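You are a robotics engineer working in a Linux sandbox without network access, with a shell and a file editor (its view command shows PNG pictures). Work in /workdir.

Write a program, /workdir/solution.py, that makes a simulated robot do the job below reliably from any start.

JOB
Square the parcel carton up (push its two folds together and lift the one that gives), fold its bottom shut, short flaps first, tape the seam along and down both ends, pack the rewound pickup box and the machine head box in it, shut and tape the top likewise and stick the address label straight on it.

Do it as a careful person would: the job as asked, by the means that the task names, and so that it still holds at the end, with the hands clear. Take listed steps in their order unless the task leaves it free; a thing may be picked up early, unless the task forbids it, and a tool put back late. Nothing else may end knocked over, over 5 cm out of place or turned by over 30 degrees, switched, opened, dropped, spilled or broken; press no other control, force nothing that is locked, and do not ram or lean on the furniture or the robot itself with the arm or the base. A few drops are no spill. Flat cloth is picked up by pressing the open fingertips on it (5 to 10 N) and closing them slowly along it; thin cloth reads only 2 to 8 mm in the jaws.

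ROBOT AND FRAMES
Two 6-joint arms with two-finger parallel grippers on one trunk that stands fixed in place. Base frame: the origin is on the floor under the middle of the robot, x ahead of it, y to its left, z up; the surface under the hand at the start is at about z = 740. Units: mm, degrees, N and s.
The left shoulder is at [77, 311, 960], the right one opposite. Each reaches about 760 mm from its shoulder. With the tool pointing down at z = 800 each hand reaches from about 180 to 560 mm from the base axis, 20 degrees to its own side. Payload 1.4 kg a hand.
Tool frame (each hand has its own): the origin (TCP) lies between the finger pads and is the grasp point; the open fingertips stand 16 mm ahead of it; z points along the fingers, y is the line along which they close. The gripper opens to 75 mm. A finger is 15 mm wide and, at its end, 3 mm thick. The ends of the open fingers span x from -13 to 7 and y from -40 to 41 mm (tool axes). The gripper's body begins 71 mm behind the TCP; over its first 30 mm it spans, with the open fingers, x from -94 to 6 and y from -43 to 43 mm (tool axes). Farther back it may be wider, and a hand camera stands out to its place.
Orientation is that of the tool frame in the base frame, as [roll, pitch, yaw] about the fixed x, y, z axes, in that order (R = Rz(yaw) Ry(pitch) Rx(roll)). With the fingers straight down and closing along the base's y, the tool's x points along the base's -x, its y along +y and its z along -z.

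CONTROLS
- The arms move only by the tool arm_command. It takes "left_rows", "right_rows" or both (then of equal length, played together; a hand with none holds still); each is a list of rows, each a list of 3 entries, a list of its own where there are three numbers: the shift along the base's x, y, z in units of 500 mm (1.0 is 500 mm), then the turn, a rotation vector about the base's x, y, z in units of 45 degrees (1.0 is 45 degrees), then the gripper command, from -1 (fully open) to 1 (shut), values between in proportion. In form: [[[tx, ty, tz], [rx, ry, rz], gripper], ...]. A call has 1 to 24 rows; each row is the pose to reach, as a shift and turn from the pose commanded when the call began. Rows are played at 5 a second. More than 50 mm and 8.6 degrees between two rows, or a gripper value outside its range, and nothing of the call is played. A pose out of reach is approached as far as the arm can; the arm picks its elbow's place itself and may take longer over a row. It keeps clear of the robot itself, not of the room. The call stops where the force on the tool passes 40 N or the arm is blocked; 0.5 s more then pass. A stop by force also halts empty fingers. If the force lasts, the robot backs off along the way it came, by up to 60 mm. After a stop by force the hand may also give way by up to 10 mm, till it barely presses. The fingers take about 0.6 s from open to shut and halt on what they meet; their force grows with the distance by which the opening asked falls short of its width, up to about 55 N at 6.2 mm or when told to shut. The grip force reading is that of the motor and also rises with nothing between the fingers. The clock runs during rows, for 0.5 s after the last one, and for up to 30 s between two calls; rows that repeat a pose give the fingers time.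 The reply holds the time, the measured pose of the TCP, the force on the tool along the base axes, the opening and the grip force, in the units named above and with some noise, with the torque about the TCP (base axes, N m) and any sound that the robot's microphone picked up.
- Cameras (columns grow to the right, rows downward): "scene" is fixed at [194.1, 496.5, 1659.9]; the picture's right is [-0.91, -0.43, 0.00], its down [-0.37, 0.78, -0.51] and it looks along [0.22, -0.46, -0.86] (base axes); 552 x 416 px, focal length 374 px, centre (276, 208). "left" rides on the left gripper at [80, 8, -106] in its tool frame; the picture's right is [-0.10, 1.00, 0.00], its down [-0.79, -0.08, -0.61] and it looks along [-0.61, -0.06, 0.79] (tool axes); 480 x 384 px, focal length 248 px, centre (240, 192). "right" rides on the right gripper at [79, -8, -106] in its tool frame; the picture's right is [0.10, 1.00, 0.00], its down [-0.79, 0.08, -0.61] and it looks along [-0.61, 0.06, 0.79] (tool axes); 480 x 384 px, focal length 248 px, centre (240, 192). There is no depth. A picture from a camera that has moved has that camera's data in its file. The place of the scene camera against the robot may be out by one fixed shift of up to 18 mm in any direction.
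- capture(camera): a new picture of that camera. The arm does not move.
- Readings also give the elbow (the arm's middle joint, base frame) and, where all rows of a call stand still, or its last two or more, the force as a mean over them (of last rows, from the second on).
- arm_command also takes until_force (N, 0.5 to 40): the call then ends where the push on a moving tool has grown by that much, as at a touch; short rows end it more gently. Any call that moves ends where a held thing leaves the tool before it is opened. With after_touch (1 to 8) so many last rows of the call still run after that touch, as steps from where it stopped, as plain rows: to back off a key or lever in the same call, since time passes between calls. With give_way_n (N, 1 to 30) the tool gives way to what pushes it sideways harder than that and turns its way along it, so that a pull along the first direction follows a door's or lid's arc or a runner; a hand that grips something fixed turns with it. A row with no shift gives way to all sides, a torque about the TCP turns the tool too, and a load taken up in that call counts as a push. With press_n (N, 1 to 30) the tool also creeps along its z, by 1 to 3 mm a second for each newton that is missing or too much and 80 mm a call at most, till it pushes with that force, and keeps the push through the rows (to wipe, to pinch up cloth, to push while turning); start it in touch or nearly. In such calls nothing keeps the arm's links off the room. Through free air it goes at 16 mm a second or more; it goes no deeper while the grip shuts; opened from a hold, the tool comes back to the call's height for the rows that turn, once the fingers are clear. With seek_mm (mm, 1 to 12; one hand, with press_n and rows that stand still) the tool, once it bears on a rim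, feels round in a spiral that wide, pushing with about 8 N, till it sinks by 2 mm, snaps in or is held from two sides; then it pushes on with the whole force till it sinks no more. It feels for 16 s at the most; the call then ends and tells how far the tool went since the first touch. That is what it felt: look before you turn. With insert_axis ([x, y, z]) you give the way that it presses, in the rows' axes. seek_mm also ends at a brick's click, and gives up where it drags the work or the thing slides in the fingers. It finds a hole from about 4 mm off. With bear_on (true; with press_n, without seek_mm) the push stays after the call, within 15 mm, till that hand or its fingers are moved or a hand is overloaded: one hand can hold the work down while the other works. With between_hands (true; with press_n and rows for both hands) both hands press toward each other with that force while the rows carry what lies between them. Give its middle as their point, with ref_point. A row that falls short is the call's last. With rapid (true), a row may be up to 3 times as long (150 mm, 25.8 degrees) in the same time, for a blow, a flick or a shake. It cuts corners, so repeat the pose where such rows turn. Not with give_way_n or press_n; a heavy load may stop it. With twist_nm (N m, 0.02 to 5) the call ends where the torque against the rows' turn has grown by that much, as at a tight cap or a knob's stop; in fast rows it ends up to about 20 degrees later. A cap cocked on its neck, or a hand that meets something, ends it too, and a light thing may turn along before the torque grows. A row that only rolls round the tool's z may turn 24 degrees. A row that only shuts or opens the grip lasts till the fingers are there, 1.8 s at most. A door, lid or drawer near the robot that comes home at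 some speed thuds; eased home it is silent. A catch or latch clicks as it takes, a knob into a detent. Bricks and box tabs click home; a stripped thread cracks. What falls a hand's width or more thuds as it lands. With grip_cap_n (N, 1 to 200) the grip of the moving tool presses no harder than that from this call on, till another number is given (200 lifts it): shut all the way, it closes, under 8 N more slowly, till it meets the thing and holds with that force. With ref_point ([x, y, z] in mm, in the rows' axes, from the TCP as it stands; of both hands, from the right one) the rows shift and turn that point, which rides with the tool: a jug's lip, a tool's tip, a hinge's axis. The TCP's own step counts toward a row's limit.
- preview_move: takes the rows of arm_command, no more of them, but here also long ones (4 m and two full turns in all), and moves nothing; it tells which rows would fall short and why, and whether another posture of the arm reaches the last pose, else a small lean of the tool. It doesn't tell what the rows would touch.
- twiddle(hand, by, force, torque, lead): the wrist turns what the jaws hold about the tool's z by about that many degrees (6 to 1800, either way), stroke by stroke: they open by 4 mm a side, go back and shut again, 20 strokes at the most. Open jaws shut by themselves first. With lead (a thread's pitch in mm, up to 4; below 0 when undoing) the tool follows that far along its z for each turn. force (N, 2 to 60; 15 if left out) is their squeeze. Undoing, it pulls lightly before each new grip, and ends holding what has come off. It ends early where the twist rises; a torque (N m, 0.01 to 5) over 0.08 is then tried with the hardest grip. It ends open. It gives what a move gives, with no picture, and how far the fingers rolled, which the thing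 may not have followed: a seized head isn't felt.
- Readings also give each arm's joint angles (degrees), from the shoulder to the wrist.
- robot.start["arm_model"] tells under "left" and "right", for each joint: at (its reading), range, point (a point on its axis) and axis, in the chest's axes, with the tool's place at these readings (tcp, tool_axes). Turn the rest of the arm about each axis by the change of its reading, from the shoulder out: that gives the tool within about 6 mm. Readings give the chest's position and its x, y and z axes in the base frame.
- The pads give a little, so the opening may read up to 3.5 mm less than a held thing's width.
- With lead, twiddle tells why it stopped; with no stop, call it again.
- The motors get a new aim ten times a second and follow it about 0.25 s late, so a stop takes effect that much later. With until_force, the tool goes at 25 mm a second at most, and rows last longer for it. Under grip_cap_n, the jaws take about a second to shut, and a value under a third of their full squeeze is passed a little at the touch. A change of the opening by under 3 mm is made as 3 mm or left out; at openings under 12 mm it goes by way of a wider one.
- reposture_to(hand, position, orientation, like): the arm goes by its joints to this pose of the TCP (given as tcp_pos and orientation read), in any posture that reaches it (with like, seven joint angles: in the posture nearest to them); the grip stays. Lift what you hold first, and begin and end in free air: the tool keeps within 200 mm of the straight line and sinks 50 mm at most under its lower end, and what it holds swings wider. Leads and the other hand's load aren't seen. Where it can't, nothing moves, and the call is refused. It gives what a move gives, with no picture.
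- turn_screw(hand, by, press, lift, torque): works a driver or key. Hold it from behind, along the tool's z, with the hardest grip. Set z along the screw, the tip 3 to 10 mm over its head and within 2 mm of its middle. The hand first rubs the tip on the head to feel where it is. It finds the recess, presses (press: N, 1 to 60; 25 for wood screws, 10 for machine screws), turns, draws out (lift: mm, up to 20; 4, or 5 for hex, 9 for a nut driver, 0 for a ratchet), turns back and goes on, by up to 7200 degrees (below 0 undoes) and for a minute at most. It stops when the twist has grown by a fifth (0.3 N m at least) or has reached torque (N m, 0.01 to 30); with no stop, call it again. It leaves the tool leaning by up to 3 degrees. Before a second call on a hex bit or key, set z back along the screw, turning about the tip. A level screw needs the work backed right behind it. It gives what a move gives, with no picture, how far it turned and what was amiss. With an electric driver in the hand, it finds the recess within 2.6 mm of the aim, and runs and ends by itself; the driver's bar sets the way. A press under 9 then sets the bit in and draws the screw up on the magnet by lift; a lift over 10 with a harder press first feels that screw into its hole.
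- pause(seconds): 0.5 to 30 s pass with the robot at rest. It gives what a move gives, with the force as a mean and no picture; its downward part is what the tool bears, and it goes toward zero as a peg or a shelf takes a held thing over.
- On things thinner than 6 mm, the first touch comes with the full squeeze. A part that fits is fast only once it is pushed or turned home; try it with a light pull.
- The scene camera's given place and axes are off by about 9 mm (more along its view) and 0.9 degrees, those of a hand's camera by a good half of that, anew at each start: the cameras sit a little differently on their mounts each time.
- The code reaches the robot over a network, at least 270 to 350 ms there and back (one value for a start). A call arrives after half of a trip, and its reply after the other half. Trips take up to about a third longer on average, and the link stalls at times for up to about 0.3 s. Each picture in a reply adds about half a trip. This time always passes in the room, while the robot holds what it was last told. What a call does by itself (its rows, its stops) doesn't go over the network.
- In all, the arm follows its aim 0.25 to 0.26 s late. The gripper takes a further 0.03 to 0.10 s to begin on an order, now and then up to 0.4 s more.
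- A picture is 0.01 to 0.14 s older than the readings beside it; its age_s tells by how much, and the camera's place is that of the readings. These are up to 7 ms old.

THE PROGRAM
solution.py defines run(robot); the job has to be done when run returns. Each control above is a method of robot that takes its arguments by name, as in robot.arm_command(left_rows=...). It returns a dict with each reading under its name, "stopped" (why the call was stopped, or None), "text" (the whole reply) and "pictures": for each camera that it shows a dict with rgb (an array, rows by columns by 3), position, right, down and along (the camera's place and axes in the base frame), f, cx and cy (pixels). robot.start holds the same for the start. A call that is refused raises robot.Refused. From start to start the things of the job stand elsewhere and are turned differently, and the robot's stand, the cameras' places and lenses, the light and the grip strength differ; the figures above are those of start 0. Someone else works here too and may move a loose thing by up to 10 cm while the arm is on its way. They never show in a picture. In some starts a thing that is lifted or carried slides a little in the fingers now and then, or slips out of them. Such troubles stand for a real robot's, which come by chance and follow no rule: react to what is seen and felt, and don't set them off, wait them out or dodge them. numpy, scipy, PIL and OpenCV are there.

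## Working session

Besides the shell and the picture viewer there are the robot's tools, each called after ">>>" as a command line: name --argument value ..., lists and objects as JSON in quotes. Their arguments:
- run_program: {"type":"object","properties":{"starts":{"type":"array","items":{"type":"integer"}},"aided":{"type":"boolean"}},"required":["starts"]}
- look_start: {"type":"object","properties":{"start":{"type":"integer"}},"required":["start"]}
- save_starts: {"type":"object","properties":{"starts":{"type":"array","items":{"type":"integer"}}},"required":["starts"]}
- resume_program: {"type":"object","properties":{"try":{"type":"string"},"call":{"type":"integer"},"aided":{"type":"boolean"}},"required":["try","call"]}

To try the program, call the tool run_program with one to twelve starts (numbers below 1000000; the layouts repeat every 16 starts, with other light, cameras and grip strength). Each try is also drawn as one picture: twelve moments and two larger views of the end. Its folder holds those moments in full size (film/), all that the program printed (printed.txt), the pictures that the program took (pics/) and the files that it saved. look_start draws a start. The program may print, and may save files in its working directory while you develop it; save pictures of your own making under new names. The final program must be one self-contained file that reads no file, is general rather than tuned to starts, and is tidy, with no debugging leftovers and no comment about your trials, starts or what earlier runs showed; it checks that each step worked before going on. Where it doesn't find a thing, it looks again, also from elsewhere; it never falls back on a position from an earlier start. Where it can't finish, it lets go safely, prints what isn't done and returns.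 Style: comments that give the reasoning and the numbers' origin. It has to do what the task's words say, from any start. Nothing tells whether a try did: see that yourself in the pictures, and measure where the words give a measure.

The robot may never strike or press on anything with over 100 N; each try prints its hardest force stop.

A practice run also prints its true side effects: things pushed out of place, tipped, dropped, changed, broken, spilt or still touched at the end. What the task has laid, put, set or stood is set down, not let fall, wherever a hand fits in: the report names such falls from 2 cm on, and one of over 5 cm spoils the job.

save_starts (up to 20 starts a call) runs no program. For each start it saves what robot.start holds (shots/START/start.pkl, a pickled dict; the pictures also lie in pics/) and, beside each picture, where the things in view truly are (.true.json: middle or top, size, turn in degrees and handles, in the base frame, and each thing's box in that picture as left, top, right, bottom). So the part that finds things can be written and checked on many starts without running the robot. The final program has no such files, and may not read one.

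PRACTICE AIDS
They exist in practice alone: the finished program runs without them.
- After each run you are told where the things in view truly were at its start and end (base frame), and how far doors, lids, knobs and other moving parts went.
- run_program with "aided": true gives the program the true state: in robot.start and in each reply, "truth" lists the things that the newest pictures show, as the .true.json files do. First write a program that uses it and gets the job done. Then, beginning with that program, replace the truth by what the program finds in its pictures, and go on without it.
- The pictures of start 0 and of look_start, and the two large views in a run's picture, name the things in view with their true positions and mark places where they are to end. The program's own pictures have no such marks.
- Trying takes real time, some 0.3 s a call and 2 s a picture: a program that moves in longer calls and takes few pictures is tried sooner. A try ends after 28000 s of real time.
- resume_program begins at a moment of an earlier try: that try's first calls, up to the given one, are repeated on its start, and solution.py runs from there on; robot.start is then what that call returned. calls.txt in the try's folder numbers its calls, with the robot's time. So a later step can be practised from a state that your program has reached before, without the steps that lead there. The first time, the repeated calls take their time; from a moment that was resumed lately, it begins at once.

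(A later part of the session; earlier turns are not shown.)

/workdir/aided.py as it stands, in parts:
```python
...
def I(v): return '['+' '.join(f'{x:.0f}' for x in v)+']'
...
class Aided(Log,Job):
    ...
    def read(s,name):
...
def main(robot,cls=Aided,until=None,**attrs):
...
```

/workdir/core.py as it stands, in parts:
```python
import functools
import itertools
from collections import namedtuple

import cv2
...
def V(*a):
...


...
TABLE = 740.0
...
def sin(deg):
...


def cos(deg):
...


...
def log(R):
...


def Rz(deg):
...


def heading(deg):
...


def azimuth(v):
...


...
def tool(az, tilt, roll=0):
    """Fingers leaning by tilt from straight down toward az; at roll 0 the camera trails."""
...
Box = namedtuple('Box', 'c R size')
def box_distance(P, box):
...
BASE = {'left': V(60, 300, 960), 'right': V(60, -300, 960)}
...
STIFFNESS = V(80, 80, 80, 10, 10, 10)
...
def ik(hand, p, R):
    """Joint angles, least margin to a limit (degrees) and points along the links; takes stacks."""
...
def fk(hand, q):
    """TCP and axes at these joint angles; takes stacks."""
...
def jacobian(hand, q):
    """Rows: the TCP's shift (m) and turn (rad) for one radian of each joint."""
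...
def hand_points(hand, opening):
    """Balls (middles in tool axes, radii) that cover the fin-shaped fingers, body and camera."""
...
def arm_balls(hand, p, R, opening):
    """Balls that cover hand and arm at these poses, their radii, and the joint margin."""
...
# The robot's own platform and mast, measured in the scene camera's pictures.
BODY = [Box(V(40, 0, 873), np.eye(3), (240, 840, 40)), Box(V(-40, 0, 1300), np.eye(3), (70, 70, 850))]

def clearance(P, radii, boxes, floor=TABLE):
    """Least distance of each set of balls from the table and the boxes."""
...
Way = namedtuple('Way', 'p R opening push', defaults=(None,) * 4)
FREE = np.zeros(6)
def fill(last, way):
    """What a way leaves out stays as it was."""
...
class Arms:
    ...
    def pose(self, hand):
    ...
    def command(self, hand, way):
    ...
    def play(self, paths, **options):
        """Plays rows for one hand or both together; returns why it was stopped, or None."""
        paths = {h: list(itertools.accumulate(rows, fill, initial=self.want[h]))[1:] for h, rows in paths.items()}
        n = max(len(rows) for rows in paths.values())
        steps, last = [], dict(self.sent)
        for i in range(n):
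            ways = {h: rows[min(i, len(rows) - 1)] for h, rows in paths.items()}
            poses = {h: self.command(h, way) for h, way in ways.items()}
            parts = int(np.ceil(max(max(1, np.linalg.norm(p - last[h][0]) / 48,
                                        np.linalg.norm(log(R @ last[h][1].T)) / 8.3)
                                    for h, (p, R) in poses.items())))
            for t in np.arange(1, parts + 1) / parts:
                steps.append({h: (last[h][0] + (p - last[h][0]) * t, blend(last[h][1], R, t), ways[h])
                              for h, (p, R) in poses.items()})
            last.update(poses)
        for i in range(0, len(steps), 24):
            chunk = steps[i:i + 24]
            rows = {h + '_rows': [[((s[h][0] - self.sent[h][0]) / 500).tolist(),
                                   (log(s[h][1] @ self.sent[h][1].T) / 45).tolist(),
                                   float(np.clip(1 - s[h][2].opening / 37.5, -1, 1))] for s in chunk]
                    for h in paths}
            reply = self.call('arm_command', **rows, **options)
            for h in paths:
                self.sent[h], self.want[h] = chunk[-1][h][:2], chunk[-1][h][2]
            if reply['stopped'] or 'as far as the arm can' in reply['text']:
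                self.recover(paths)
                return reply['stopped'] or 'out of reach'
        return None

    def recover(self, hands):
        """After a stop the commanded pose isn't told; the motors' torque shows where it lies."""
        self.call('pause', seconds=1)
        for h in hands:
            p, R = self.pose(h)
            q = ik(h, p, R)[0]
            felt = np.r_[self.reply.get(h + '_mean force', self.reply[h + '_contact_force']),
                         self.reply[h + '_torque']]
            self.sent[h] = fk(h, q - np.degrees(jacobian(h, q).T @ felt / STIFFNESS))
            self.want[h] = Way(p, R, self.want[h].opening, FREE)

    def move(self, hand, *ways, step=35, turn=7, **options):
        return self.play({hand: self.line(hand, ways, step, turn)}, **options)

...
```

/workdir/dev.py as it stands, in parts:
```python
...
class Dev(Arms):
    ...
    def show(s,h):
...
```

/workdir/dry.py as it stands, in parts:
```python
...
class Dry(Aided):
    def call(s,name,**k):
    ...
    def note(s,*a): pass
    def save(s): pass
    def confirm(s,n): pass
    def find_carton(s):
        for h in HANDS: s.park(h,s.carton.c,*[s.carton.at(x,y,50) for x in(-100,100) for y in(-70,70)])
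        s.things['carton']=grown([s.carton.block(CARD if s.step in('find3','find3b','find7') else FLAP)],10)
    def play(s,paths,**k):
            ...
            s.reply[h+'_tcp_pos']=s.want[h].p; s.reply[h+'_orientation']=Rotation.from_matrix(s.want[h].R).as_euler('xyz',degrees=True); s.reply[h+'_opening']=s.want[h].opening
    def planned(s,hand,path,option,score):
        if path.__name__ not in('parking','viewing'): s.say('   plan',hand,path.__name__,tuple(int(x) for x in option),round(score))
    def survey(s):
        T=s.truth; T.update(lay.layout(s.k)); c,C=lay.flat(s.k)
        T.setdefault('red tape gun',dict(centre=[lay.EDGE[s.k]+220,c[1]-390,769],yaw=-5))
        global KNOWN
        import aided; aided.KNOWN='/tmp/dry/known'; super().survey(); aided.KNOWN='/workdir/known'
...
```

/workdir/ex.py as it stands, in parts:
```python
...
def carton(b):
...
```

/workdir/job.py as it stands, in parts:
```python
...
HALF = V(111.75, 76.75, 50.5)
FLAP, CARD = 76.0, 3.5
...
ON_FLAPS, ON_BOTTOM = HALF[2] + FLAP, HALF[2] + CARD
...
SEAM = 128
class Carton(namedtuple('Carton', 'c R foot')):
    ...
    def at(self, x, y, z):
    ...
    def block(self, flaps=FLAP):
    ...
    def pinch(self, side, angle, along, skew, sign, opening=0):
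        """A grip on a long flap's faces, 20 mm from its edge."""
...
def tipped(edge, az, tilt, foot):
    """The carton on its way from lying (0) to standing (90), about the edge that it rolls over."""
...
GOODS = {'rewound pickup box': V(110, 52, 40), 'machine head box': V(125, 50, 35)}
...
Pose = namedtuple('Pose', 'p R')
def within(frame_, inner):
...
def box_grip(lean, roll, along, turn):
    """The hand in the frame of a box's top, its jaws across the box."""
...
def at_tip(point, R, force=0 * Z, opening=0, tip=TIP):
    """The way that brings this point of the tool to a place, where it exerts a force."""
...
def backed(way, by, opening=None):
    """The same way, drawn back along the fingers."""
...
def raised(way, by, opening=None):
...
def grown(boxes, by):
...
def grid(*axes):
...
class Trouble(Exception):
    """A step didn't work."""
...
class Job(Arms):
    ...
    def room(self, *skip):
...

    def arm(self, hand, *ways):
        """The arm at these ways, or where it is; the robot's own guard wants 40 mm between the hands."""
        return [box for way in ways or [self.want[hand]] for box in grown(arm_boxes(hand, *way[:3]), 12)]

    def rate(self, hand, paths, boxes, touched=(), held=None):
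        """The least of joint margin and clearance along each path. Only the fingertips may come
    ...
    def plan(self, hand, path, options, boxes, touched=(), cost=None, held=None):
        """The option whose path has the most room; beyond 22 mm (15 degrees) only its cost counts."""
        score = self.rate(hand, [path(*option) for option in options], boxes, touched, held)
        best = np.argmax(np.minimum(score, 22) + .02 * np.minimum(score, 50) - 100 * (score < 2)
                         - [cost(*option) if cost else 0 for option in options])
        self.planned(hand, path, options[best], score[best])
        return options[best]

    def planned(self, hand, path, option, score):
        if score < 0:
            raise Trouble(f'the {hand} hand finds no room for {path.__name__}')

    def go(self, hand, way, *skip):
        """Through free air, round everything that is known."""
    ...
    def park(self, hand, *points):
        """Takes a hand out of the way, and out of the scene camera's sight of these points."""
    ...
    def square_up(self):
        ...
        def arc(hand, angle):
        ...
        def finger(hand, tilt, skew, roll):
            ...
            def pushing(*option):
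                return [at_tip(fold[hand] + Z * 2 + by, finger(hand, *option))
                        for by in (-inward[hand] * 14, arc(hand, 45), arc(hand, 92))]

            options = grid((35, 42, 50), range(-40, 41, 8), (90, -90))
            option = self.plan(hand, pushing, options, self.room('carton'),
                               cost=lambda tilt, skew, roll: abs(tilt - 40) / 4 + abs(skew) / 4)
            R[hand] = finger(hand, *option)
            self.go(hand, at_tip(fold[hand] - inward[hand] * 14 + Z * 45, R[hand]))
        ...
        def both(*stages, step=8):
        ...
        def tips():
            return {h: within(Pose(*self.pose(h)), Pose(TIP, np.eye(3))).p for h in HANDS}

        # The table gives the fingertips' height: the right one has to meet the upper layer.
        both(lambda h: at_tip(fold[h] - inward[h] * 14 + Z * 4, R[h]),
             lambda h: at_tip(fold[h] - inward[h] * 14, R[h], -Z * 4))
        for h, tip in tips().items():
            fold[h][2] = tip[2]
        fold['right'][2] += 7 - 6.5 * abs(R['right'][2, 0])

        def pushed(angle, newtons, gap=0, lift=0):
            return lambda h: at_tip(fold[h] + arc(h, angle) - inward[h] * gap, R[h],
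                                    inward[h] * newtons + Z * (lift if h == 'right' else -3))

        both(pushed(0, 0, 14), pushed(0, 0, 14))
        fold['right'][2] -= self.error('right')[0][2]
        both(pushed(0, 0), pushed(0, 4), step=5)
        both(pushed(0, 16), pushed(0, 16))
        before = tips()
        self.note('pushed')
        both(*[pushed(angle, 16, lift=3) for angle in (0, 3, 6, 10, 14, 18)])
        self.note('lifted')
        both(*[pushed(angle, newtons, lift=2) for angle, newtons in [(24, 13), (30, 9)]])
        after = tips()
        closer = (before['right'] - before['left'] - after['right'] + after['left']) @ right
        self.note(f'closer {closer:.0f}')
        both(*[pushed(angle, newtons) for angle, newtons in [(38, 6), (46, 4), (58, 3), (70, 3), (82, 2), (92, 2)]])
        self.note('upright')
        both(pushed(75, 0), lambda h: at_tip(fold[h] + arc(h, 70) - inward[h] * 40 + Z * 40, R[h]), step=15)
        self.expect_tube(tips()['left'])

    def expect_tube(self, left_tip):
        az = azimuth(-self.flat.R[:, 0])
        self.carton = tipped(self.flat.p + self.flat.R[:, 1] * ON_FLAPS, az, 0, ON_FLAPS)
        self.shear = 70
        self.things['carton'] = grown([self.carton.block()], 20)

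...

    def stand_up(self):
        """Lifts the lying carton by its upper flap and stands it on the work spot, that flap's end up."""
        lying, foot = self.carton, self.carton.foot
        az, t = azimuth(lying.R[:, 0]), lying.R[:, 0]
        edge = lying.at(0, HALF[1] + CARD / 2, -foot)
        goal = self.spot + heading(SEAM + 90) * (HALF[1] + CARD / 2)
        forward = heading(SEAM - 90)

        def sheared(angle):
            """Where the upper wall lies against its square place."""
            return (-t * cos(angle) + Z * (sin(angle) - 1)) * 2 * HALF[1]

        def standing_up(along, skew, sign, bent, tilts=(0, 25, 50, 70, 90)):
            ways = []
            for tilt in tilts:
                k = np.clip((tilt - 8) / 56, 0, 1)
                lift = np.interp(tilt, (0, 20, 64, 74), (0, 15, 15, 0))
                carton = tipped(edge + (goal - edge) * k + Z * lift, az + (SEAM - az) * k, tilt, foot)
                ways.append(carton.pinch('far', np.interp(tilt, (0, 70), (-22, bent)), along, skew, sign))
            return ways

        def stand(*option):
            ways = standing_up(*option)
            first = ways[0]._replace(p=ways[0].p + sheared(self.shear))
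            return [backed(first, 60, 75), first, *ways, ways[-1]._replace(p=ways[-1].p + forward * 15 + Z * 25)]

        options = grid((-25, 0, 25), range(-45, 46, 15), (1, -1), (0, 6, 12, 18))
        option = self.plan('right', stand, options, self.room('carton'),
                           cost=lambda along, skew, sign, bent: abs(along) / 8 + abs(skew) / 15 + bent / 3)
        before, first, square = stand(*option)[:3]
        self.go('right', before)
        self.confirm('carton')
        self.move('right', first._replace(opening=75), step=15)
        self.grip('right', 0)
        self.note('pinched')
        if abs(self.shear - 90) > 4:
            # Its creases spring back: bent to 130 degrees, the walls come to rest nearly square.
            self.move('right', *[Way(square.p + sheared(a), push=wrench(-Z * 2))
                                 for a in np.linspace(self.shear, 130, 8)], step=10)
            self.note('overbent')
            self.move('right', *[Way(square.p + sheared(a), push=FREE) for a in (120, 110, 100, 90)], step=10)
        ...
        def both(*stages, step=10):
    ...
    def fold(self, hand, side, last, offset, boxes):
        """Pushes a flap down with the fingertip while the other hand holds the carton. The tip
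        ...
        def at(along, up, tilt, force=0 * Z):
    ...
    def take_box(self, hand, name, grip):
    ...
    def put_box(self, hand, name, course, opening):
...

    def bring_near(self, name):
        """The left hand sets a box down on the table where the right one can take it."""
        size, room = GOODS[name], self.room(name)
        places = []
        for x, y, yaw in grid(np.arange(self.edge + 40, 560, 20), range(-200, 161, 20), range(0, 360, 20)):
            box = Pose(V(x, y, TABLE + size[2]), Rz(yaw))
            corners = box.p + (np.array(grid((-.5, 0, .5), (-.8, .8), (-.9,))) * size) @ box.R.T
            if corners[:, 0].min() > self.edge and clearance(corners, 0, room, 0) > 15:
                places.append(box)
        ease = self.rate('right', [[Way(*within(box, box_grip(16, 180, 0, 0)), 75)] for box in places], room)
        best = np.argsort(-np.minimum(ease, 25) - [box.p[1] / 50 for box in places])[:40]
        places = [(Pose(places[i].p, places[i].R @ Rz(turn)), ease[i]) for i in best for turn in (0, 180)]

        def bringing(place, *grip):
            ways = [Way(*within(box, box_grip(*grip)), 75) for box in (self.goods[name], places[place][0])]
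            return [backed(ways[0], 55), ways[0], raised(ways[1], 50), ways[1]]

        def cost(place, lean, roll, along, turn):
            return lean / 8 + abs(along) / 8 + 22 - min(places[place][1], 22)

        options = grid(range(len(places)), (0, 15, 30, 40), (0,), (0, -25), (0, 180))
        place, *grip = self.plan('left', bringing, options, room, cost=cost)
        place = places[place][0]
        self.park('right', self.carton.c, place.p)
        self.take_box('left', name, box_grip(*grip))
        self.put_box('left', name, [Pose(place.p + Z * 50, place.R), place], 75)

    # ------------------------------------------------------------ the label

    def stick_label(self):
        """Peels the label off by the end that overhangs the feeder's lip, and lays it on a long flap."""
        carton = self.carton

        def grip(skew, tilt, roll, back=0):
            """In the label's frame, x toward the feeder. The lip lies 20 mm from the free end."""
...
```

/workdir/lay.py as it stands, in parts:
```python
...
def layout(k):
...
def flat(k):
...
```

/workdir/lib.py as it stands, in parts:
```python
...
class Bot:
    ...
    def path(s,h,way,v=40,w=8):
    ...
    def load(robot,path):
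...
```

```bash
cd /workdir; cat > solution.py <<'E'
import sys; sys.path.insert(0,'/workdir')
from aided import *
def run(robot):
    b=Aided(robot); g=np.random.default_rng(1); out=[]; h='right'
    b.park('left',V(400,0,760))
    p0,R0=b.sent[h]; t0=time.time()
    while len(out)<260:
        p=V(g.uniform(200,400),g.uniform(-450,20),g.uniform(760,1000)); R=tool(azimuth(p-BASE[h])+g.uniform(-100,100),g.uniform(10,85),g.uniform(-115,115))
        P,r,m=arm_balls(h,p,R,40); d=clearance(P,r,BODY,0)
        if m<8 or not -15<d<70: continue
        q0,q1=ik(h,p0,R0)[0],ik(h,p,R)[0]
        rows=[[((a-p0)/500).tolist(),(log(c@R0.T)/45).tolist(),0.] for a,c in zip(*fk(h,q0+(q1-q0)*np.linspace(.25,1,4)[:,None]))]
        try: x=robot.preview_move(right_rows=rows)['text']
        except robot.Refused as e: x='REFUSED '+str(e)
        out.append((p,R,d,x))
    pickle.dump(out,open('probe.pkl','wb')); print(time.time()-t0)
E
```

```text
(no output)
```

>>> run_program --starts '[8]'

```text
start 8: the program ran to its end; ended at 101 s after 261 calls; force stops 0; side effects: none; picture: runs/062_start8/film.png
truly, at the start (base frame, mm): rewound pickup box middle [594.0, 130.0, 772.0], turned 28.0 degrees; parcel carton inside top [512.0, -234.0, 818.0], turned -112.0 degrees; machine head box middle [635.0, 50.0, 769.0], turned 28.0 degrees; address label middle [752.0, 162.0, 827.0], turned -62.0 degrees; parcel carton front bottom flap middle [471.0, -217.0, 742.0], turned to 0.0 degrees (shut 90.0, open 0.0); parcel carton back bottom flap middle [415.0, -356.0, 751.0], turned to 0.0 degrees (shut 90.0, open 0.0); parcel carton left bottom flap middle [488.0, -186.0, 748.0], turned to 0.0 degrees (shut 90.0, open 0.0); parcel carton right bottom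 flap middle [405.0, -390.0, 744.0], turned to -0.0 degrees (shut 90.0, open 0.0); parcel carton back wall middle [497.0, -389.0, 751.0], turned to 178.0 degrees (shut 90.0, open 0.0); parcel carton left wall middle [567.0, -218.0, 748.0], turned to 2.0 degrees (shut 90.0, open 0.0); parcel carton right wall middle [484.0, -422.0, 744.0], turned to 2.0 degrees (shut 90.0, open 0.0); parcel carton left top flap middle [645.0, -250.0, 748.0], turned to 0.0 degrees (shut 90.0, open 0.0); parcel carton front top flap middle [636.0, -284.0, 742.0], turned to 0.0 degrees (shut 90.0, open 0.0); parcel carton back top flap middle [580.0, -423.0, 751.0], turned to 0.0 degrees (shut 90.0, open 0.0); parcel carton right top flap middle [563.0, -454.0, 744.0], turned to -0.0 degrees (shut 90.0, open 0.0)
truly, at the end (base frame, mm): rewound pickup box middle [594.0, 130.0, 772.0], turned 28.0 degrees; parcel carton inside top [512.0, -234.0, 818.0], turned -112.0 degrees; machine head box middle [635.0, 50.0, 769.0], turned 28.0 degrees; address label middle [752.0, 162.0, 827.0], turned -62.0 degrees; parcel carton front bottom flap middle [471.0, -217.0, 742.0], turned to 0.0 degrees (shut 90.0, open 0.0); parcel carton back bottom flap middle [415.0, -356.0, 751.0], turned to 0.0 degrees (shut 90.0, open 0.0); parcel carton left bottom flap middle [488.0, -186.0, 748.0], turned to 0.0 degrees (shut 90.0, open 0.0); parcel carton right bottom flap middle [405.0, -390.0, 744.0], turned to -0.0 degrees (shut 90.0, open 0.0); parcel carton back wall middle [497.0, -389.0, 751.0], turned to 178.0 degrees (shut 90.0, open 0.0); parcel carton left wall middle [567.0, -218.0, 748.0], turned to 2.0 degrees (shut 90.0, open 0.0); parcel carton right wall middle [484.0, -422.0, 744.0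], turned to 2.0 degrees (shut 90.0, open 0.0); parcel carton left top flap middle [645.0, -250.0, 748.0], turned to 0.0 degrees (shut 90.0, open 0.0); parcel carton front top flap middle [636.0, -284.0, 742.0], turned to 0.0 degrees (shut 90.0, open 0.0); parcel carton back top flap middle [580.0, -423.0, 751.0], turned to 0.0 degrees (shut 90.0, open 0.0); parcel carton right top flap middle [563.0, -454.0, 744.0], turned to -0.0 degrees (shut 90.0, open 0.0)
truly, parts that move: parcel carton front bottom flap turns from 90 (shut) to 0 (open) degrees: 0 at the start, 0 to 0 on the way, 0 at the end; parcel carton back bottom flap turns from 90 (shut) to 0 (open) degrees: 0 at the start, 0 to 0 on the way, 0 at the end; parcel carton left bottom flap turns from 90 (shut) to 0 (open) degrees: 0 at the start, 0 to 0 on the way, 0 at the end; parcel carton right bottom flap turns from 90 (shut) to 0 (open) degrees: -0 at the start, -0 to -0 on the way, -0 at the end; parcel carton back wall turns from 90 (shut) to 0 (open) degrees: 178 at the start, 178 to 178 on the way, 178 at the end; parcel carton left wall turns from 90 (shut) to 0 (open) degrees: 2 at the start, 2 to 2 on the way, 2 at the end; parcel carton right wall turns from 90 (shut) to 0 (open) degrees: 2 at the start, 2 to 2 on the way, 2 at the end; parcel carton left top flap turns from 90 (shut) to 0 (open) degrees: 0 at the start, 0 to 0 on the way, 0 at the end
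110.5411229133606
```

```bash
cd /workdir; cat > t.py <<'E'
from aided import *
out=pickle.load(open('runs/062_start8/probe.pkl','rb'))
print(out[0][3]); print([o[3] for o in out if 'body' in o[3]][0])
rows=[]
for p,R,d,x in out:
    P,r,m=arm_balls('right',p,R,40); dd=box_distance(P,BODY[0])-r; i=dd.argmin(); n=len(hand_points('right',40)[0])
    m4=re.search(r'[Rr]ow 4[^\n]*?short by ([\d.]+)',x); bad='row 4' in x.lower() and 'body' in x
    rows.append((round(d),bad,float(m4.group(1)) if m4 else 0,I(hand_points('right',40)[0][i]) if i<n else f'link{i-n}',I(P[i])))
for lo in range(-15,70,5): 
    s=[r for r in rows if lo<=r[0]<lo+5]; print(lo,len(s),sum(r[1] for r in s))
for r in sorted(rows):
    if r[1] and r[0]>12 or not r[1] and r[0]<12: print(r)
E
python3 t.py | head -90
```

```text
every row is in reach
right hand would fall short: row 4 (row 4: the arm would meet the robot's body; short by 12.0 mm and 4.0 degrees; no clear posture reaches the last pose from here; it does with the tool turned by [-3.0, 12.0, -8.0] degrees about the base axes)
-15 11 7
-10 11 6
-5 16 6
0 16 4
5 9 2
10 10 4
15 12 1
20 14 2
25 14 3
30 20 0
35 15 2
40 20 2
45 22 0
50 18 0
55 15 0
60 18 1
65 13 0
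(-14, False, 0, '[82 -8 -108]', '[154 -319 897]')
(-14, False, 0, 'link3', '[186 -57 904]')
(-13, False, 0, '[82 -8 -108]', '[151 -335 898]')
(-12, False, 14.0, '[-92 -41 -70]', '[147 -101 881]')
(-10, False, 0, '[82 -8 -108]', '[161 -117 901]')
(-10, False, 0, '[82 -8 -108]', '[83 -150 901]')
(-8, False, 0, '[82 -8 -108]', '[138 -409 903]')
(-6, False, 0, '[82 -8 -108]', '[153 -189 905]')
(-6, False, 0, '[82 -8 -108]', '[172 -420 891]')
(-5, False, 0, '[82 -8 -108]', '[117 -272 906]')
(-5, False, 0, '[82 -8 -108]', '[171 -266 901]')
(-4, False, 0, '[82 -8 -108]', '[111 -226 907]')
(-4, False, 0, '[82 -8 -108]', '[124 -47 907]')
(-4, False, 0, '[82 -8 -108]', '[137 -119 907]')
(-3, False, 0, '[82 -8 -108]', '[114 -294 908]')
(-3, False, 0, '[82 -8 -108]', '[132 -344 908]')
(-3, False, 0, '[82 -8 -108]', '[163 -380 907]')
(-2, False, 0, '[82 -8 -108]', '[163 -271 908]')
(-2, False, 0, 'link3', '[188 -138 922]')
(0, False, 0, '[82 -8 -108]', '[137 -264 911]')
(0, False, 0, '[82 -8 -108]', '[169 -378 909]')
(0, False, 0, '[82 -8 -108]', '[173 -283 905]')
(1, False, 0, '[82 -8 -108]', '[141 -296 912]')
(1, False, 0, '[82 -8 -108]', '[149 -303 912]')
(1, False, 0, '[82 -8 -108]', '[156 -281 912]')
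(1, False, 0, '[82 -8 -108]', '[167 -216 910]')
(2, False, 0, '[82 -8 -108]', '[177 -358 904]')
(3, False, 0, '[-68 -38 -50]', '[153 -400 896]')
(3, False, 0, '[82 -8 -108]', '[116 -147 914]')
(3, False, 0, '[82 -8 -108]', '[181 -1 854]')
(3, False, 0, 'link3', '[178 -181 934]')
(5, False, 0, '[82 -8 -108]', '[177 -432 845]')
(5, False, 0, '[82 -8 -108]', '[183 -61 871]')
(6, False, 0, '[-44 0 -135]', '[181 -35 922]')
(6, False, 0, '[82 -8 -108]', '[184 -397 852]')
(7, False, 0, '[82 -8 -108]', '[185 -303 863]')
(8, False, 0, '[-92 41 -60]', '[167 -29 896]')
(9, False, 0, '[82 -8 -108]', '[132 -240 920]')
(10, False, 0, '[82 -8 -108]', '[116 -1 921]')
(11, False, 0, '[82 -8 -108]', '[189 -365 864]')
(14, True, 5.0, '[6 43 -85]', '[174 -243 853]')
(16, True, 14.0, '[6 43 -71]', '[175 -14 849]')
(21, True, 7.0, '[12 -41 -60]', '[176 -423 906]')
(24, True, 13.0, '[82 -8 -108]', '[137 -264 935]')
(26, True, 21.0, '[82 -8 -108]', '[107 -311 937]')
(28, True, 24.0, 'link4', '[214 -127 925]')
(29, True, 44.0, '[10 34 -38]', '[180 -304 915]')
(37, True, 6.0, '[82 -8 -108]', '[136 -343 948]')
(39, True, 19.0, '[6 -23 15]', '[196 -206 907]')
(40, True, 12.0, '[7 -24 0]', '[200 -382 900]')
(44, True, 29.0, '[7 -24 0]', '[198 -391 916]')
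(61, True, 15.0, '[82 -8 -108]', '[89 -375 972]')
```

```bash
cd /workdir; cat > t.py <<'E'
from aided import *
out=pickle.load(open('runs/062_start8/probe.pkl','rb'))
rows=[]
for p,R,d,x in out:
    P,r,m=arm_balls('right',p,R,40); n=len(hand_points('right',40)[0]); q=ik('right',p,R)[0]
    bad='row 4' in x.lower() and 'body' in x; m4=re.search(r'[Rr]ow 4[^\n]*?short by ([\d.]+)',x)
    keep=np.r_[0:n-2,n+3:n+6]; a=np.c_[np.hypot(P[:,0]-60,P[:,1]+300),np.maximum(abs(P[:,2]-930)-35,0)]; cyl=(np.hypot(*a.T)-r)
    plat=(box_distance(P,BODY[0])-r)
    rows.append((bad,round(plat[keep].min()),round(plat[n-1]),round(cyl[keep].min()),round(cyl[n-1]),float(m4.group(1)) if m4 else 0,I(q),I(p)))
for r in rows:
    if r[0] and r[1]>8: print(r)
print()
for r in sorted(rows,key=lambda r:r[3])[:60]:
    if not r[0]: print(r)
print(sorted(r[1] for r in rows if not r[0])[:20])
E
python3 t.py | head -60
```

```text
(True, 28, 35, 146, 173, 24.0, '[48 15 156 -27 -9 6]', '[273 -92 766]')
(True, 86, 24, 127, 67, 13.0, '[41 -34 151 38 -63 32]', '[267 -300 950]')
(True, 39, 64, 115, 33, 19.0, '[-20 -3 142 66 60 -30]', '[201 -210 934]')
(True, 29, 58, 97, 43, 44.0, '[4 -40 152 46 -14 -14]', '[209 -341 894]')
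(True, 69, 37, 142, 70, 6.0, '[-2 -22 150 31 -48 6]', '[236 -427 910]')
(True, 67, 61, 83, 63, 15.0, '[13 -61 166 19 -66 -27]', '[214 -428 982]')
(True, 16, 0, 143, 82, 32.0, '[41 20 149 24 -59 41]', '[250 -302 805]')
(True, 39, 26, 105, 30, 21.0, '[-27 -15 149 54 59 -33]', '[217 -233 917]')
(True, 35, 2, 130, 112, 44.0, '[-32 5 159 -9 -5 -5]', '[246 -439 770]')
(True, 10, -10, 144, 204, 68.0, '[47 18 156 -32 17 54]', '[210 -22 783]')
(True, 79, -3, 186, 116, 10.0, '[24 43 125 52 -55 47]', '[257 -343 796]')
(True, 45, -2, 167, 107, 11.0, '[-33 32 151 -10 68 14]', '[300 -268 806]')
(True, 40, 82, 136, 57, 12.0, '[-13 -19 139 53 -8 0]', '[212 -361 897]')
(True, 43, 12, 112, 138, 17.0, '[-39 -9 163 -2 64 -38]', '[296 -314 862]')
(True, 89, 12, 76, 81, 24.0, '[25 -75 166 16 15 4]', '[240 -164 971]')
(True, 14, 27, 98, 139, 5.0, '[16 -9 166 2 25 -52]', '[234 -209 787]')
(True, 13, -12, 107, 126, 19.0, '[-61 -18 163 -1 44 -30]', '[253 -440 851]')
(True, 30, -4, 116, 42, 46.0, '[11 -22 156 33 -37 25]', '[225 -354 857]')
(True, 44, 65, 114, 36, 29.0, '[-33 -43 147 46 4 11]', '[217 -378 923]')
(True, 54, -7, 212, 177, 22.0, '[43 24 133 27 -25 47]', '[260 -167 764]')
(True, 21, 34, 147, 69, 7.0, '[-61 -11 144 39 46 -10]', '[242 -394 895]')
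(True, 10, 36, 130, 136, 12.0, '[-33 -5 151 32 -10 60]', '[211 -387 809]')
(True, 16, 28, 300, 226, 14.0, '[60 31 115 27 10 -14]', '[212 -7 774]')
(True, 42, -3, 147, 90, 34.0, '[17 17 148 27 -58 45]', '[240 -376 812]')
(True, 21, -12, 110, 50, 51.0, '[-15 -36 161 23 -11 16]', '[238 -370 855]')

(False, 46, 54, 81, 61, 0, '[-36 -62 163 37 48 29]', '[240 -260 943]')
(False, 53, 125, 82, 209, 0, '[1 -52 167 17 -6 110]', '[312 -275 923]')
(False, 61, 70, 86, 117, 0, '[17 -73 163 30 14 59]', '[226 -170 962]')
(False, 25, 110, 88, 185, 0, '[-8 -45 156 49 -1 109]', '[241 -284 890]')
(False, 36, 1, 88, 63, 0, '[38 -55 165 19 -21 -9]', '[259 -229 903]')
(False, 36, 71, 90, 155, 0, '[14 -53 155 53 -16 97]', '[226 -263 909]')
(False, 27, 119, 91, 128, 0, '[-53 -42 149 57 15 62]', '[207 -362 922]')
(False, 60, 47, 91, 181, 0, '[-11 -36 166 2 -1 -67]', '[304 -390 886]')
(False, 14, 165, 91, 229, 0, '[-36 9 136 77 26 91]', '[219 -276 904]')
(False, 19, 91, 93, 227, 0, '[-72 -31 166 14 70 -108]', '[255 -447 915]')
(False, 63, 41, 94, 148, 0, '[8 -18 167 -17 -64 32]', '[294 -409 894]')
(False, 30, 42, 95, 94, 0, '[3 -48 164 23 28 43]', '[234 -186 906]')
(False, 54, 58, 96, 214, 0, '[-28 -16 166 -5 34 -80]', '[306 -364 831]')
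(False, 43, 33, 98, 86, 0, '[44 -14 139 72 -47 76]', '[207 -284 919]')
(False, 38, 52, 99, 174, 0, '[45 13 167 -73 -67 -11]', '[351 -234 894]')
(False, 46, 26, 99, 183, 0, '[-11 -1 166 -14 -8 -67]', '[276 -406 789]')
(False, 36, 47, 99, 144, 0, '[5 -45 155 55 -51 103]', '[219 -389 920]')
(False, 15, 68, 101, 176, 0, '[11 -20 165 14 57 -81]', '[221 -152 851]')
(False, 37, -3, 107, 36, 0, '[-7 -34 160 28 30 -5]', '[232 -242 865]')
(False, 24, -5, 108, 45, 0, '[17 -13 151 47 -51 48]', '[207 -369 876]')
(False, 77, 0, 110, 116, 0, '[-36 -40 161 2 7 1]', '[289 -439 921]')
(False, 45, 191, 111, 319, 0, '[41 7 164 -52 24 -109]', '[321 -37 884]')
(False, 31, 97, 113, 197, 0, '[39 5 163 -23 -22 -69]', '[325 -215 810]')
(False, 89, 60, 116, 212, 0, '[43 -44 159 4 -25 72]', '[292 -126 967]')
(False, 126, 56, 116, 176, 0, '[14 -34 160 -11 -6 33]', '[359 -218 950]')
(False, 64, 127, 116, 109, 0, '[-76 -43 146 49 34 41]', '[210 -422 967]')
(False, 66, 1, 118, 118, 0, '[34 -44 157 32 -55 59]', '[274 -296 932]')
(False, 70, 57, 118, 178, 0, '[17 -24 160 8 -49 67]', '[313 -327 880]')
(False, 55, 18, 119, 137, 0, '[-63 -10 137 74 55 -97]', '[222 -374 927]')
(False, 37, 78, 119, 89, 0, '[9 -24 144 50 6 36]', '[217 -234 893]')
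(False, 25, 100, 122, 214, 0, '[-31 26 161 -60 7 19]', '[358 -440 769]')
(False, 49, 81, 122, 91, 0, '[-9 -26 139 54 -11 40]', '[229 -330 911]')
(False, 64, 2, 123, 112, 0, '[17 2 161 -10 -48 -29]', '[296 -372 841]')
(False, 61, 9, 124, 75, 0, '[24 -40 158 20 3 14]', '[255 -191 894]')
```

```bash
cd /workdir; python3 - <<'E'
s=open('core.py').read()
s=s.replace('''BODY = [Box(V(40, 0, 873), np.eye(3), (240, 840, 40)), Box(V(-40, 0, 1300), np.eye(3), (70, 70, 850))]''',
'''BODY = [Box(V(40, 0, 873), np.eye(3), (250, 850, 50)), Box(V(-40, 0, 1300), np.eye(3), (70, 70, 850)),
        *[Box(base - Z * 25, np.eye(3), (130, 130, 110)) for base in BASE.values()]]''')
a=s.index("    def recover(self, hands):"); b=s.index("    def move(self, hand")
s=s[:a]+'''    def rows(self, hand, poses):
        p0, R0 = self.sent[hand]
        return [[((p - p0) / 500).tolist(), (log(R @ R0.T) / 45).tolist(), float(np.clip(1 - opening / 37.5, -1, 1))]
                for p, R, opening in poses]

    def reaches(self, hand, ways):
        """Asks the robot whether its own guard would let the hand take these ways."""
        commands = [self.command(hand, fill(self.want[hand], way)) for way in ways[:12]]
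        start, goal = ik(hand, *self.sent[hand])[0], ik(hand, *commands[0])[0]
        lead = list(zip(*fk(hand, start + (goal - start) * V(.25, .5, .75)[:, None])))
        try:
            text = self.call('preview_move', **{hand + '_rows': self.rows(hand, [(*c, 0) for c in lead + commands])})['text']
        except self.robot.Refused:
            return True
        return not any(int(row) > len(lead) for row in re.findall(r"row (\\d+): the arm would meet the robot", text))

    def recover(self, hands):
        """After a stop the commanded pose isn't told, so it is set anew to where the hand is."""
        for h in hands:
            p, R = self.pose(h)
            self.sent[h], self.want[h] = (p, R), Way(p, R, self.want[h].opening, FREE)
            try:
                self.call('reposture_to', hand=h, position=self.reply[h + '_tcp_pos'],
                          orientation=self.reply[h + '_orientation'], like=self.reply[h + '_joint angles'])
            except self.robot.Refused:
                # The motors' torque then shows it roughly.
                q = ik(h, p, R)[0]
                felt = np.r_[self.reply[h + '_contact_force'], self.reply[h + '_torque']]
                self.sent[h] = fk(h, q - np.degrees(jacobian(h, q).T @ felt / STIFFNESS))

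'''+s[b:]
s=s.replace('''            rows = {h + '_rows': [[((s[h][0] - self.sent[h][0]) / 500).tolist(),
                                   (log(s[h][1] @ self.sent[h][1].T) / 45).tolist(),
                                   float(np.clip(1 - s[h][2].opening / 37.5, -1, 1))] for s in chunk]
                    for h in paths}
''','''            rows = {h + '_rows': self.rows(h, [(*s[h][:2], s[h][2].opening) for s in chunk]) for h in paths}
''')
s=s.replace("import itertools\n","import itertools\nimport re\n")
open('core.py','w').write(s)
s=open('job.py').read()
a=s.index("        best = np.argmax(np.minimum(score, 22)"); b=s.index("    def planned(")
s=s[:a]+'''        merit = (np.minimum(score, 22) + .02 * np.minimum(score, 50) + 3 * np.minimum(score - 4, 0)
                 - [cost(*option) if cost else 0 for option in options])
        ranked = np.argsort(-merit)[:8]
        best = next((i for i in ranked if self.reaches(hand, path(*options[i]))), ranked[0])
        self.planned(hand, path, options[best], score[best])
        return options[best]

'''+s[b:]
s=s.replace("        if score < 0:\n            raise Trouble(f'the {hand} hand finds no room","        if score < -6:\n            raise Trouble(f'the {hand} hand finds no room")
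s=s.replace('''                return [at_tip(fold[hand] + Z * 2 + by, finger(hand, *option))
                        for by in (-inward[hand] * 14, arc(hand, 45), arc(hand, 92))]

            options = grid((35, 42, 50), range(-40, 41, 8), (90, -90))
            option = self.plan(hand, pushing, options, self.room('carton'),
                               cost=lambda tilt, skew, roll: abs(tilt - 40) / 4 + abs(skew) / 4)
''','''                return [at_tip(fold[hand] + Z * 2 + by, finger(hand, *option), inward[hand] * newtons)
                        for by, newtons in [(-inward[hand] * 14, 0), (0, 16), (arc(hand, 45), 4), (arc(hand, 85), 0)]]

            options = grid((18, 24, 30, 36), range(-42, 43, 6), (90, -90))
            option = self.plan(hand, pushing, options, self.room('carton'),
                               cost=lambda tilt, skew, roll: (36 - tilt) / 2 + abs(skew) / 4)
            if hand == 'left':
                widest = 57 + option[0]  # beyond it the rising wall meets the left hand
''')
s=s.replace("        fold['right'][2] += 7 - 6.5 * abs(R['right'][2, 0])\n","        fold['right'][2] += 6.5\n")
s=s.replace("[(38, 6), (46, 4), (58, 3), (70, 3), (82, 2), (92, 2)]])","[(38, 6), (46, 4), (58, 3), (70, 3), (widest, 2)]])")
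s=s.replace("both(pushed(75, 0), lambda h: at_tip(fold[h] + arc(h, 70) - inward[h] * 40 + Z * 40, R[h]), step=15)\n        self.expect_tube(tips()['left'])",
"self.shear = widest - 25\n        both(pushed(self.shear, 0), pushed(self.shear, 0, 15),\n             lambda h: raised(pushed(self.shear, 0, 35)(h), 50), step=15)\n        self.expect_tube()")
s=s.replace("def expect_tube(self, left_tip):","def expect_tube(self):").replace("        self.shear = 70\n        self.things['carton'] = grown([self.carton.block()], 20)","        self.things['carton'] = self.outline()")
s=s.replace('''    def arm(self, hand, *ways):''','''    def outline(self, flaps=FLAP):
        """The carton as an obstacle; a sheared one reaches out to one side."""
        box, lean = self.carton.block(flaps), 2 * HALF[1] * cos(self.shear)
        return [Box(box.c - box.R[:, 0] * lean / 2, box.R, np.add(box.size, V(abs(lean) + 10, 10, 10)))]

    def arm(self, hand, *ways):''')
open('job.py','w').write(s)
for f in 'aided.py','dry.py':
    s=open(f).read()
    s=s.replace("grown([s.carton.block(CARD if s.step in('find3','find3b','find7') else FLAP)],10)","s.outline(CARD if s.step in('find3','find3b','find7') else FLAP)")
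    if f=='dry.py': s=s.replace("    def save(s): pass","    def save(s): pass\n    def reaches(s,*a): return True").replace("T=s.truth; T.update(lay.layout(s.k)); c,C=lay.flat(s.k)","T=s.truth; T.update(lay.layout(s.k)); c,C=lay.flat(s.k)")
    open(f,'w').write(s)
E
cat > solution.py <<'E'
import sys; sys.path.insert(0,'/workdir')
from aided import *
def run(robot):
    main(robot)
E
cat > show.sh <<'E'
#!/bin/bash
# show.sh run [from-step] : log without plans of parking
for d in /workdir/runs/$1*; do echo "#### $d"; if [ -n "$2" ]; then sed -n "/== $2/,\$p" $d/log.txt; else cat $d/log.txt; fi | grep -v -e 'parking' -e 'viewing' -e "heard: rip$" | cut -c1-${W:-190}; done
E
chmod +x show.sh; (python3 dry.py 3 & python3 dry.py 0; wait); for k in 3 0; do grep -v '^==' /tmp/dry/start$k/log.txt | sed 's/   plan//' | tr '\n' ';' | cut -c1-1500; echo; done
```

```text
 left pushing (30, -6, -90) 22; right pushing (24, 0, 90) 24; right stand (25, -15, -1, 0) -2;  UNREACHABLE right 16 31 [57 24 101 87 -21 13] 1.0;  UNREACHABLE right 19 22 [78 84 14 111 -65 26] -23.0;  UNREACHABLE right 1 12 [78 84 14 111 -65 26] -23.0; right turning (-20, -80, 30) 28; right holding (-70, -15, 1) 17; left folding (0, 50, -90, 0) 11; left corner (-75, 1) 32; right folding (-60, 30, -30, 0) 22; right flattening (20, 0) 5; right folding (0, 50, 0, 0) 39; left folding (30, 50, 30, 0) 24; left pressing (50, 62, -90, 50, -30) 31; right swinging (0, 30, -90) 42; left rolling (-20, -90) 66; right rolling (-30, 90) 32; right stand (0, -15, -1, 0) 24; left bringing (1, 0, 0, 0, 0) 15; right taking (180,) 30; right packing (180, 180) 36; left bringing (36, 0, 0, 0, 0) 20; right taking (0,) 31; right packing (0, 180) 36; right holding (-50, 0, -1) 27; left folding (-60, 40, -60, 0) 18; left corner (-75, 1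) 20; right folding (-60, 30, -30, 0) 22; right flattening (20, 0) 5; right folding (0, 40, 0, 0) 35; left folding (30, 50, -150, 0) 31; left pressing (50, 62, -90, 50, -30) 31; left labelling (0, 45, 90, -1, 180) 34; left dabbing (-60, 30, 90) 34;

 left pushing (18, -36, -90) 4; right pushing (36, -6, 90) 24; right stand (0, 0, -1, 12) 25; right turning (0, 0, 50) 46; right holding (-50, -15, 1) 17; left folding (0, 60, -90, 0) 4; left corner (-75, 1) 32; right folding (-60, 30, -30, 0) 22; right flattening (20, 0) 5; right folding (0, 50, 0, 0) 39; left folding (30, 50, 30, 0) 24; left pressing (50, 62, -90, 50, -30) 31; right swinging (0, 30, -90) 41; left rolling (-20, -90) 74; right rolling (-30, 90) 28; right stand (0, -15, -1, 0) 22; left bringing (13, 15, 0, -25, 180) 3;  UNREACHABLE left 16 17 [-39 71 29 66 -5 21] 2.0;  UNREACHABLE left 0 3 [-39 71 29 66 -5 21] 2.0;  UNREACHABLE left 0 1 [-39 71 29 66 -5 21] 2.0;  UNREACHABLE left 0 38 [-37 69 30 67 -5 20] 3.0; right taking (180,) 12; right packing (180, 180) 32; left bringing (5, 30, 0, 0, 180) -1;  UNREACHABLE left 13 14 [-36 79 14 57 -2 4] 0.0;  UNREACHABLE left 0 3 [-36 79 14 57 -2 4] -1.0;  UNREACHABLE left 0 4 [-36 76 28 45 -2 4] 2.0;  UNREACHABLE left 0 2 [-36 77 31 42 -2 4] 3.0;  UNREACHABLE left 0 3 [-36 77 31 42 -2 4] 3.0;  UNREACHABLE left 3 4 [-36 77 24 49 -2 4] 1.0;  UNREACHABLE left 0 1 [-36 79 14 57 -2 4] -1.0;  UNREACHABLE left 0 41 [-34 77 16 57 -2 4] 0.0; right taking (180,) 12; right packing (180, 180) 32; right holding (-50, 0, -1) 27; left folding (-60, 30, -60, 0) 14; left corner (-75, 1) 23; right folding (-60, 30, -30, 0) 22; right flattening (20, 0) 5; right folding (0, 40, 60, 0) 36; left folding (30, 50, -150, 0) 32; left pressing (50
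```

```bash
cd /workdir; python3 - <<'E'
s=open('job.py').read()
a=s.index("    def stand_up(self):"); b=s.index("        if abs(self.shear - 90) > 4:")
s=s[:a]+'''    def stand_up(self):
        """Lifts the lying carton by its upper flap and stands it on the work spot, that flap's end up."""
        foot, forward = self.carton.foot, heading(SEAM - 90)
        goal = self.spot - forward * (HALF[1] + CARD / 2) * -1

        def sheared(angle):
            """Where the upper wall lies against its square place."""
            return (-self.carton.R[:, 0] * cos(angle) + Z * (sin(angle) - 1)) * 2 * HALF[1]

        def standing_up(along, skew, sign, raised_by, bent, tilts=(0, 25, 50, 70, 90)):
            edge, az = self.carton.at(0, HALF[1] + CARD / 2, -foot), azimuth(self.carton.R[:, 0])
            ways = []
            for tilt in tilts:
                k = np.clip((tilt - 8) / 56, 0, 1)
                lift = np.interp(tilt, (0, 20, 64, 74), (0, 15, 15, 0))
                carton = tipped(edge + (goal - edge) * k + Z * lift, az + (SEAM - az) * k, tilt, foot)
                ways.append(carton.pinch('far', np.interp(tilt, (0, 70), (-raised_by, bent)), along, skew, sign))
            return ways

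        def stand(*option):
            ways = standing_up(*option)
            first = ways[0]._replace(p=ways[0].p + sheared(self.shear))
            level = Way(self.carton.pinch('far', -5, *option[:3]).p + sheared(self.shear), first.R, 75, FREE)
            return [backed(level, 55), level, first, *ways, ways[-1]._replace(p=ways[-1].p + forward * 15 + Z * 25)]

        def cost(along, skew, sign, raised_by, bent):
            return abs(along) / 8 + abs(skew) / 15 + raised_by / 5 + bent / 3

        options = grid((-25, 0, 25), range(-45, 46, 15), (1, -1), (20, 32, 44), (0, 8, 16))
        option = self.plan('right', stand, options, self.room('carton'), cost=cost)
        self.go('right', stand(*option)[0])
        self.confirm('carton')
        before, level, first, square = stand(*option)[:4]
        self.move('right', before, level, first._replace(opening=75), step=12)
        self.grip('right', 0)
        self.note('pinched')
'''+s[b:]
s=s.replace("goal = self.spot - forward * (HALF[1] + CARD / 2) * -1","goal = self.spot - forward * (HALF[1] + CARD / 2)")
a=s.index("    def bring_near(self, name):"); b=s.index("    # ------------------------------------------------------------ the label")
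s=s[:a]+'''    def bring_near(self, name):
        """The left hand sets a box down on the table where the right one can take it."""
        size, room = GOODS[name], self.room(name)
        places = []
        for x, y, yaw in grid(np.arange(self.edge + 30, 560, 20), range(-200, 161, 20), range(0, 360, 20)):
            box = Pose(V(x, y, TABLE + size[2]), Rz(yaw))
            corners = box.p + (np.array(grid((-.5, 0, .5), (-.7, .7), (-.9,))) * size) @ box.R.T
            if corners[:, 0].min() > self.edge - 10 and clearance(corners, 0, room, 0) > 8:
                places.append(box)
        ease = self.rate('right', [[Way(*within(box, box_grip(16, 180, 0, 0)), 75)] for box in places], room)
        places = [(box, e) for box, e in zip(places, ease) if e > min(ease.max(), 22) - 12]

        def taking(box, lean, along, turn):
            way = Way(*within(box, box_grip(lean, 0, along, turn)), 75)
            return [backed(way, 55), way, raised(way, 50)]

        def bringing(place, end, *grip):
            return taking(self.goods[name], *grip) + taking(within(places[place][0], Pose(0 * Z, Rz(end))), *grip)

        def strain(lean, along, turn):
            return abs(lean) / 8 + abs(along) / 8

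        grips = grid((-15, 0, 15, 30, 42), (0, -25), (0, 180))
        merit = np.minimum(self.rate('left', [taking(self.goods[name], *g) for g in grips], room), 22)
        grips = sorted(grips, key=lambda g: strain(*g) - merit[grips.index(g)])[:3]
        options = [(*o, *g) for o in grid(range(0, len(places), 1 + len(places) // 400), (0, 180)) for g in grips]
        place, end, *grip = self.plan('left', bringing, options, room,
                                      cost=lambda place, end, *g: strain(*g) - min(places[place][1], 22))
        place = within(places[place][0], Pose(0 * Z, Rz(end)))
        self.park('right', self.carton.c, place.p)
        self.take_box('left', name, box_grip(grip[0], 0, *grip[1:]))
        self.put_box('left', name, [Pose(place.p + Z * 50, place.R), place], 75)

'''+s[b:]
open('job.py','w').write(s)
E
grep -n "goal = self.spot" job.py; python3 - <<'E'
import sys; sys.path.insert(0,'/workdir')
from job import *
print(tipped(V(400,0,740)+heading(SEAM+90)*78.5,SEAM,90,ON_FLAPS).c, tipped(V(400,0,740)-heading(SEAM-90)*78.5,SEAM,90,ON_FLAPS).c)
E
```

```text
308:        goal = self.spot - forward * (HALF[1] + CARD / 2)
[4.00000000e+02 7.10542736e-15 8.66500000e+02] [400.    0.  866.5]
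```

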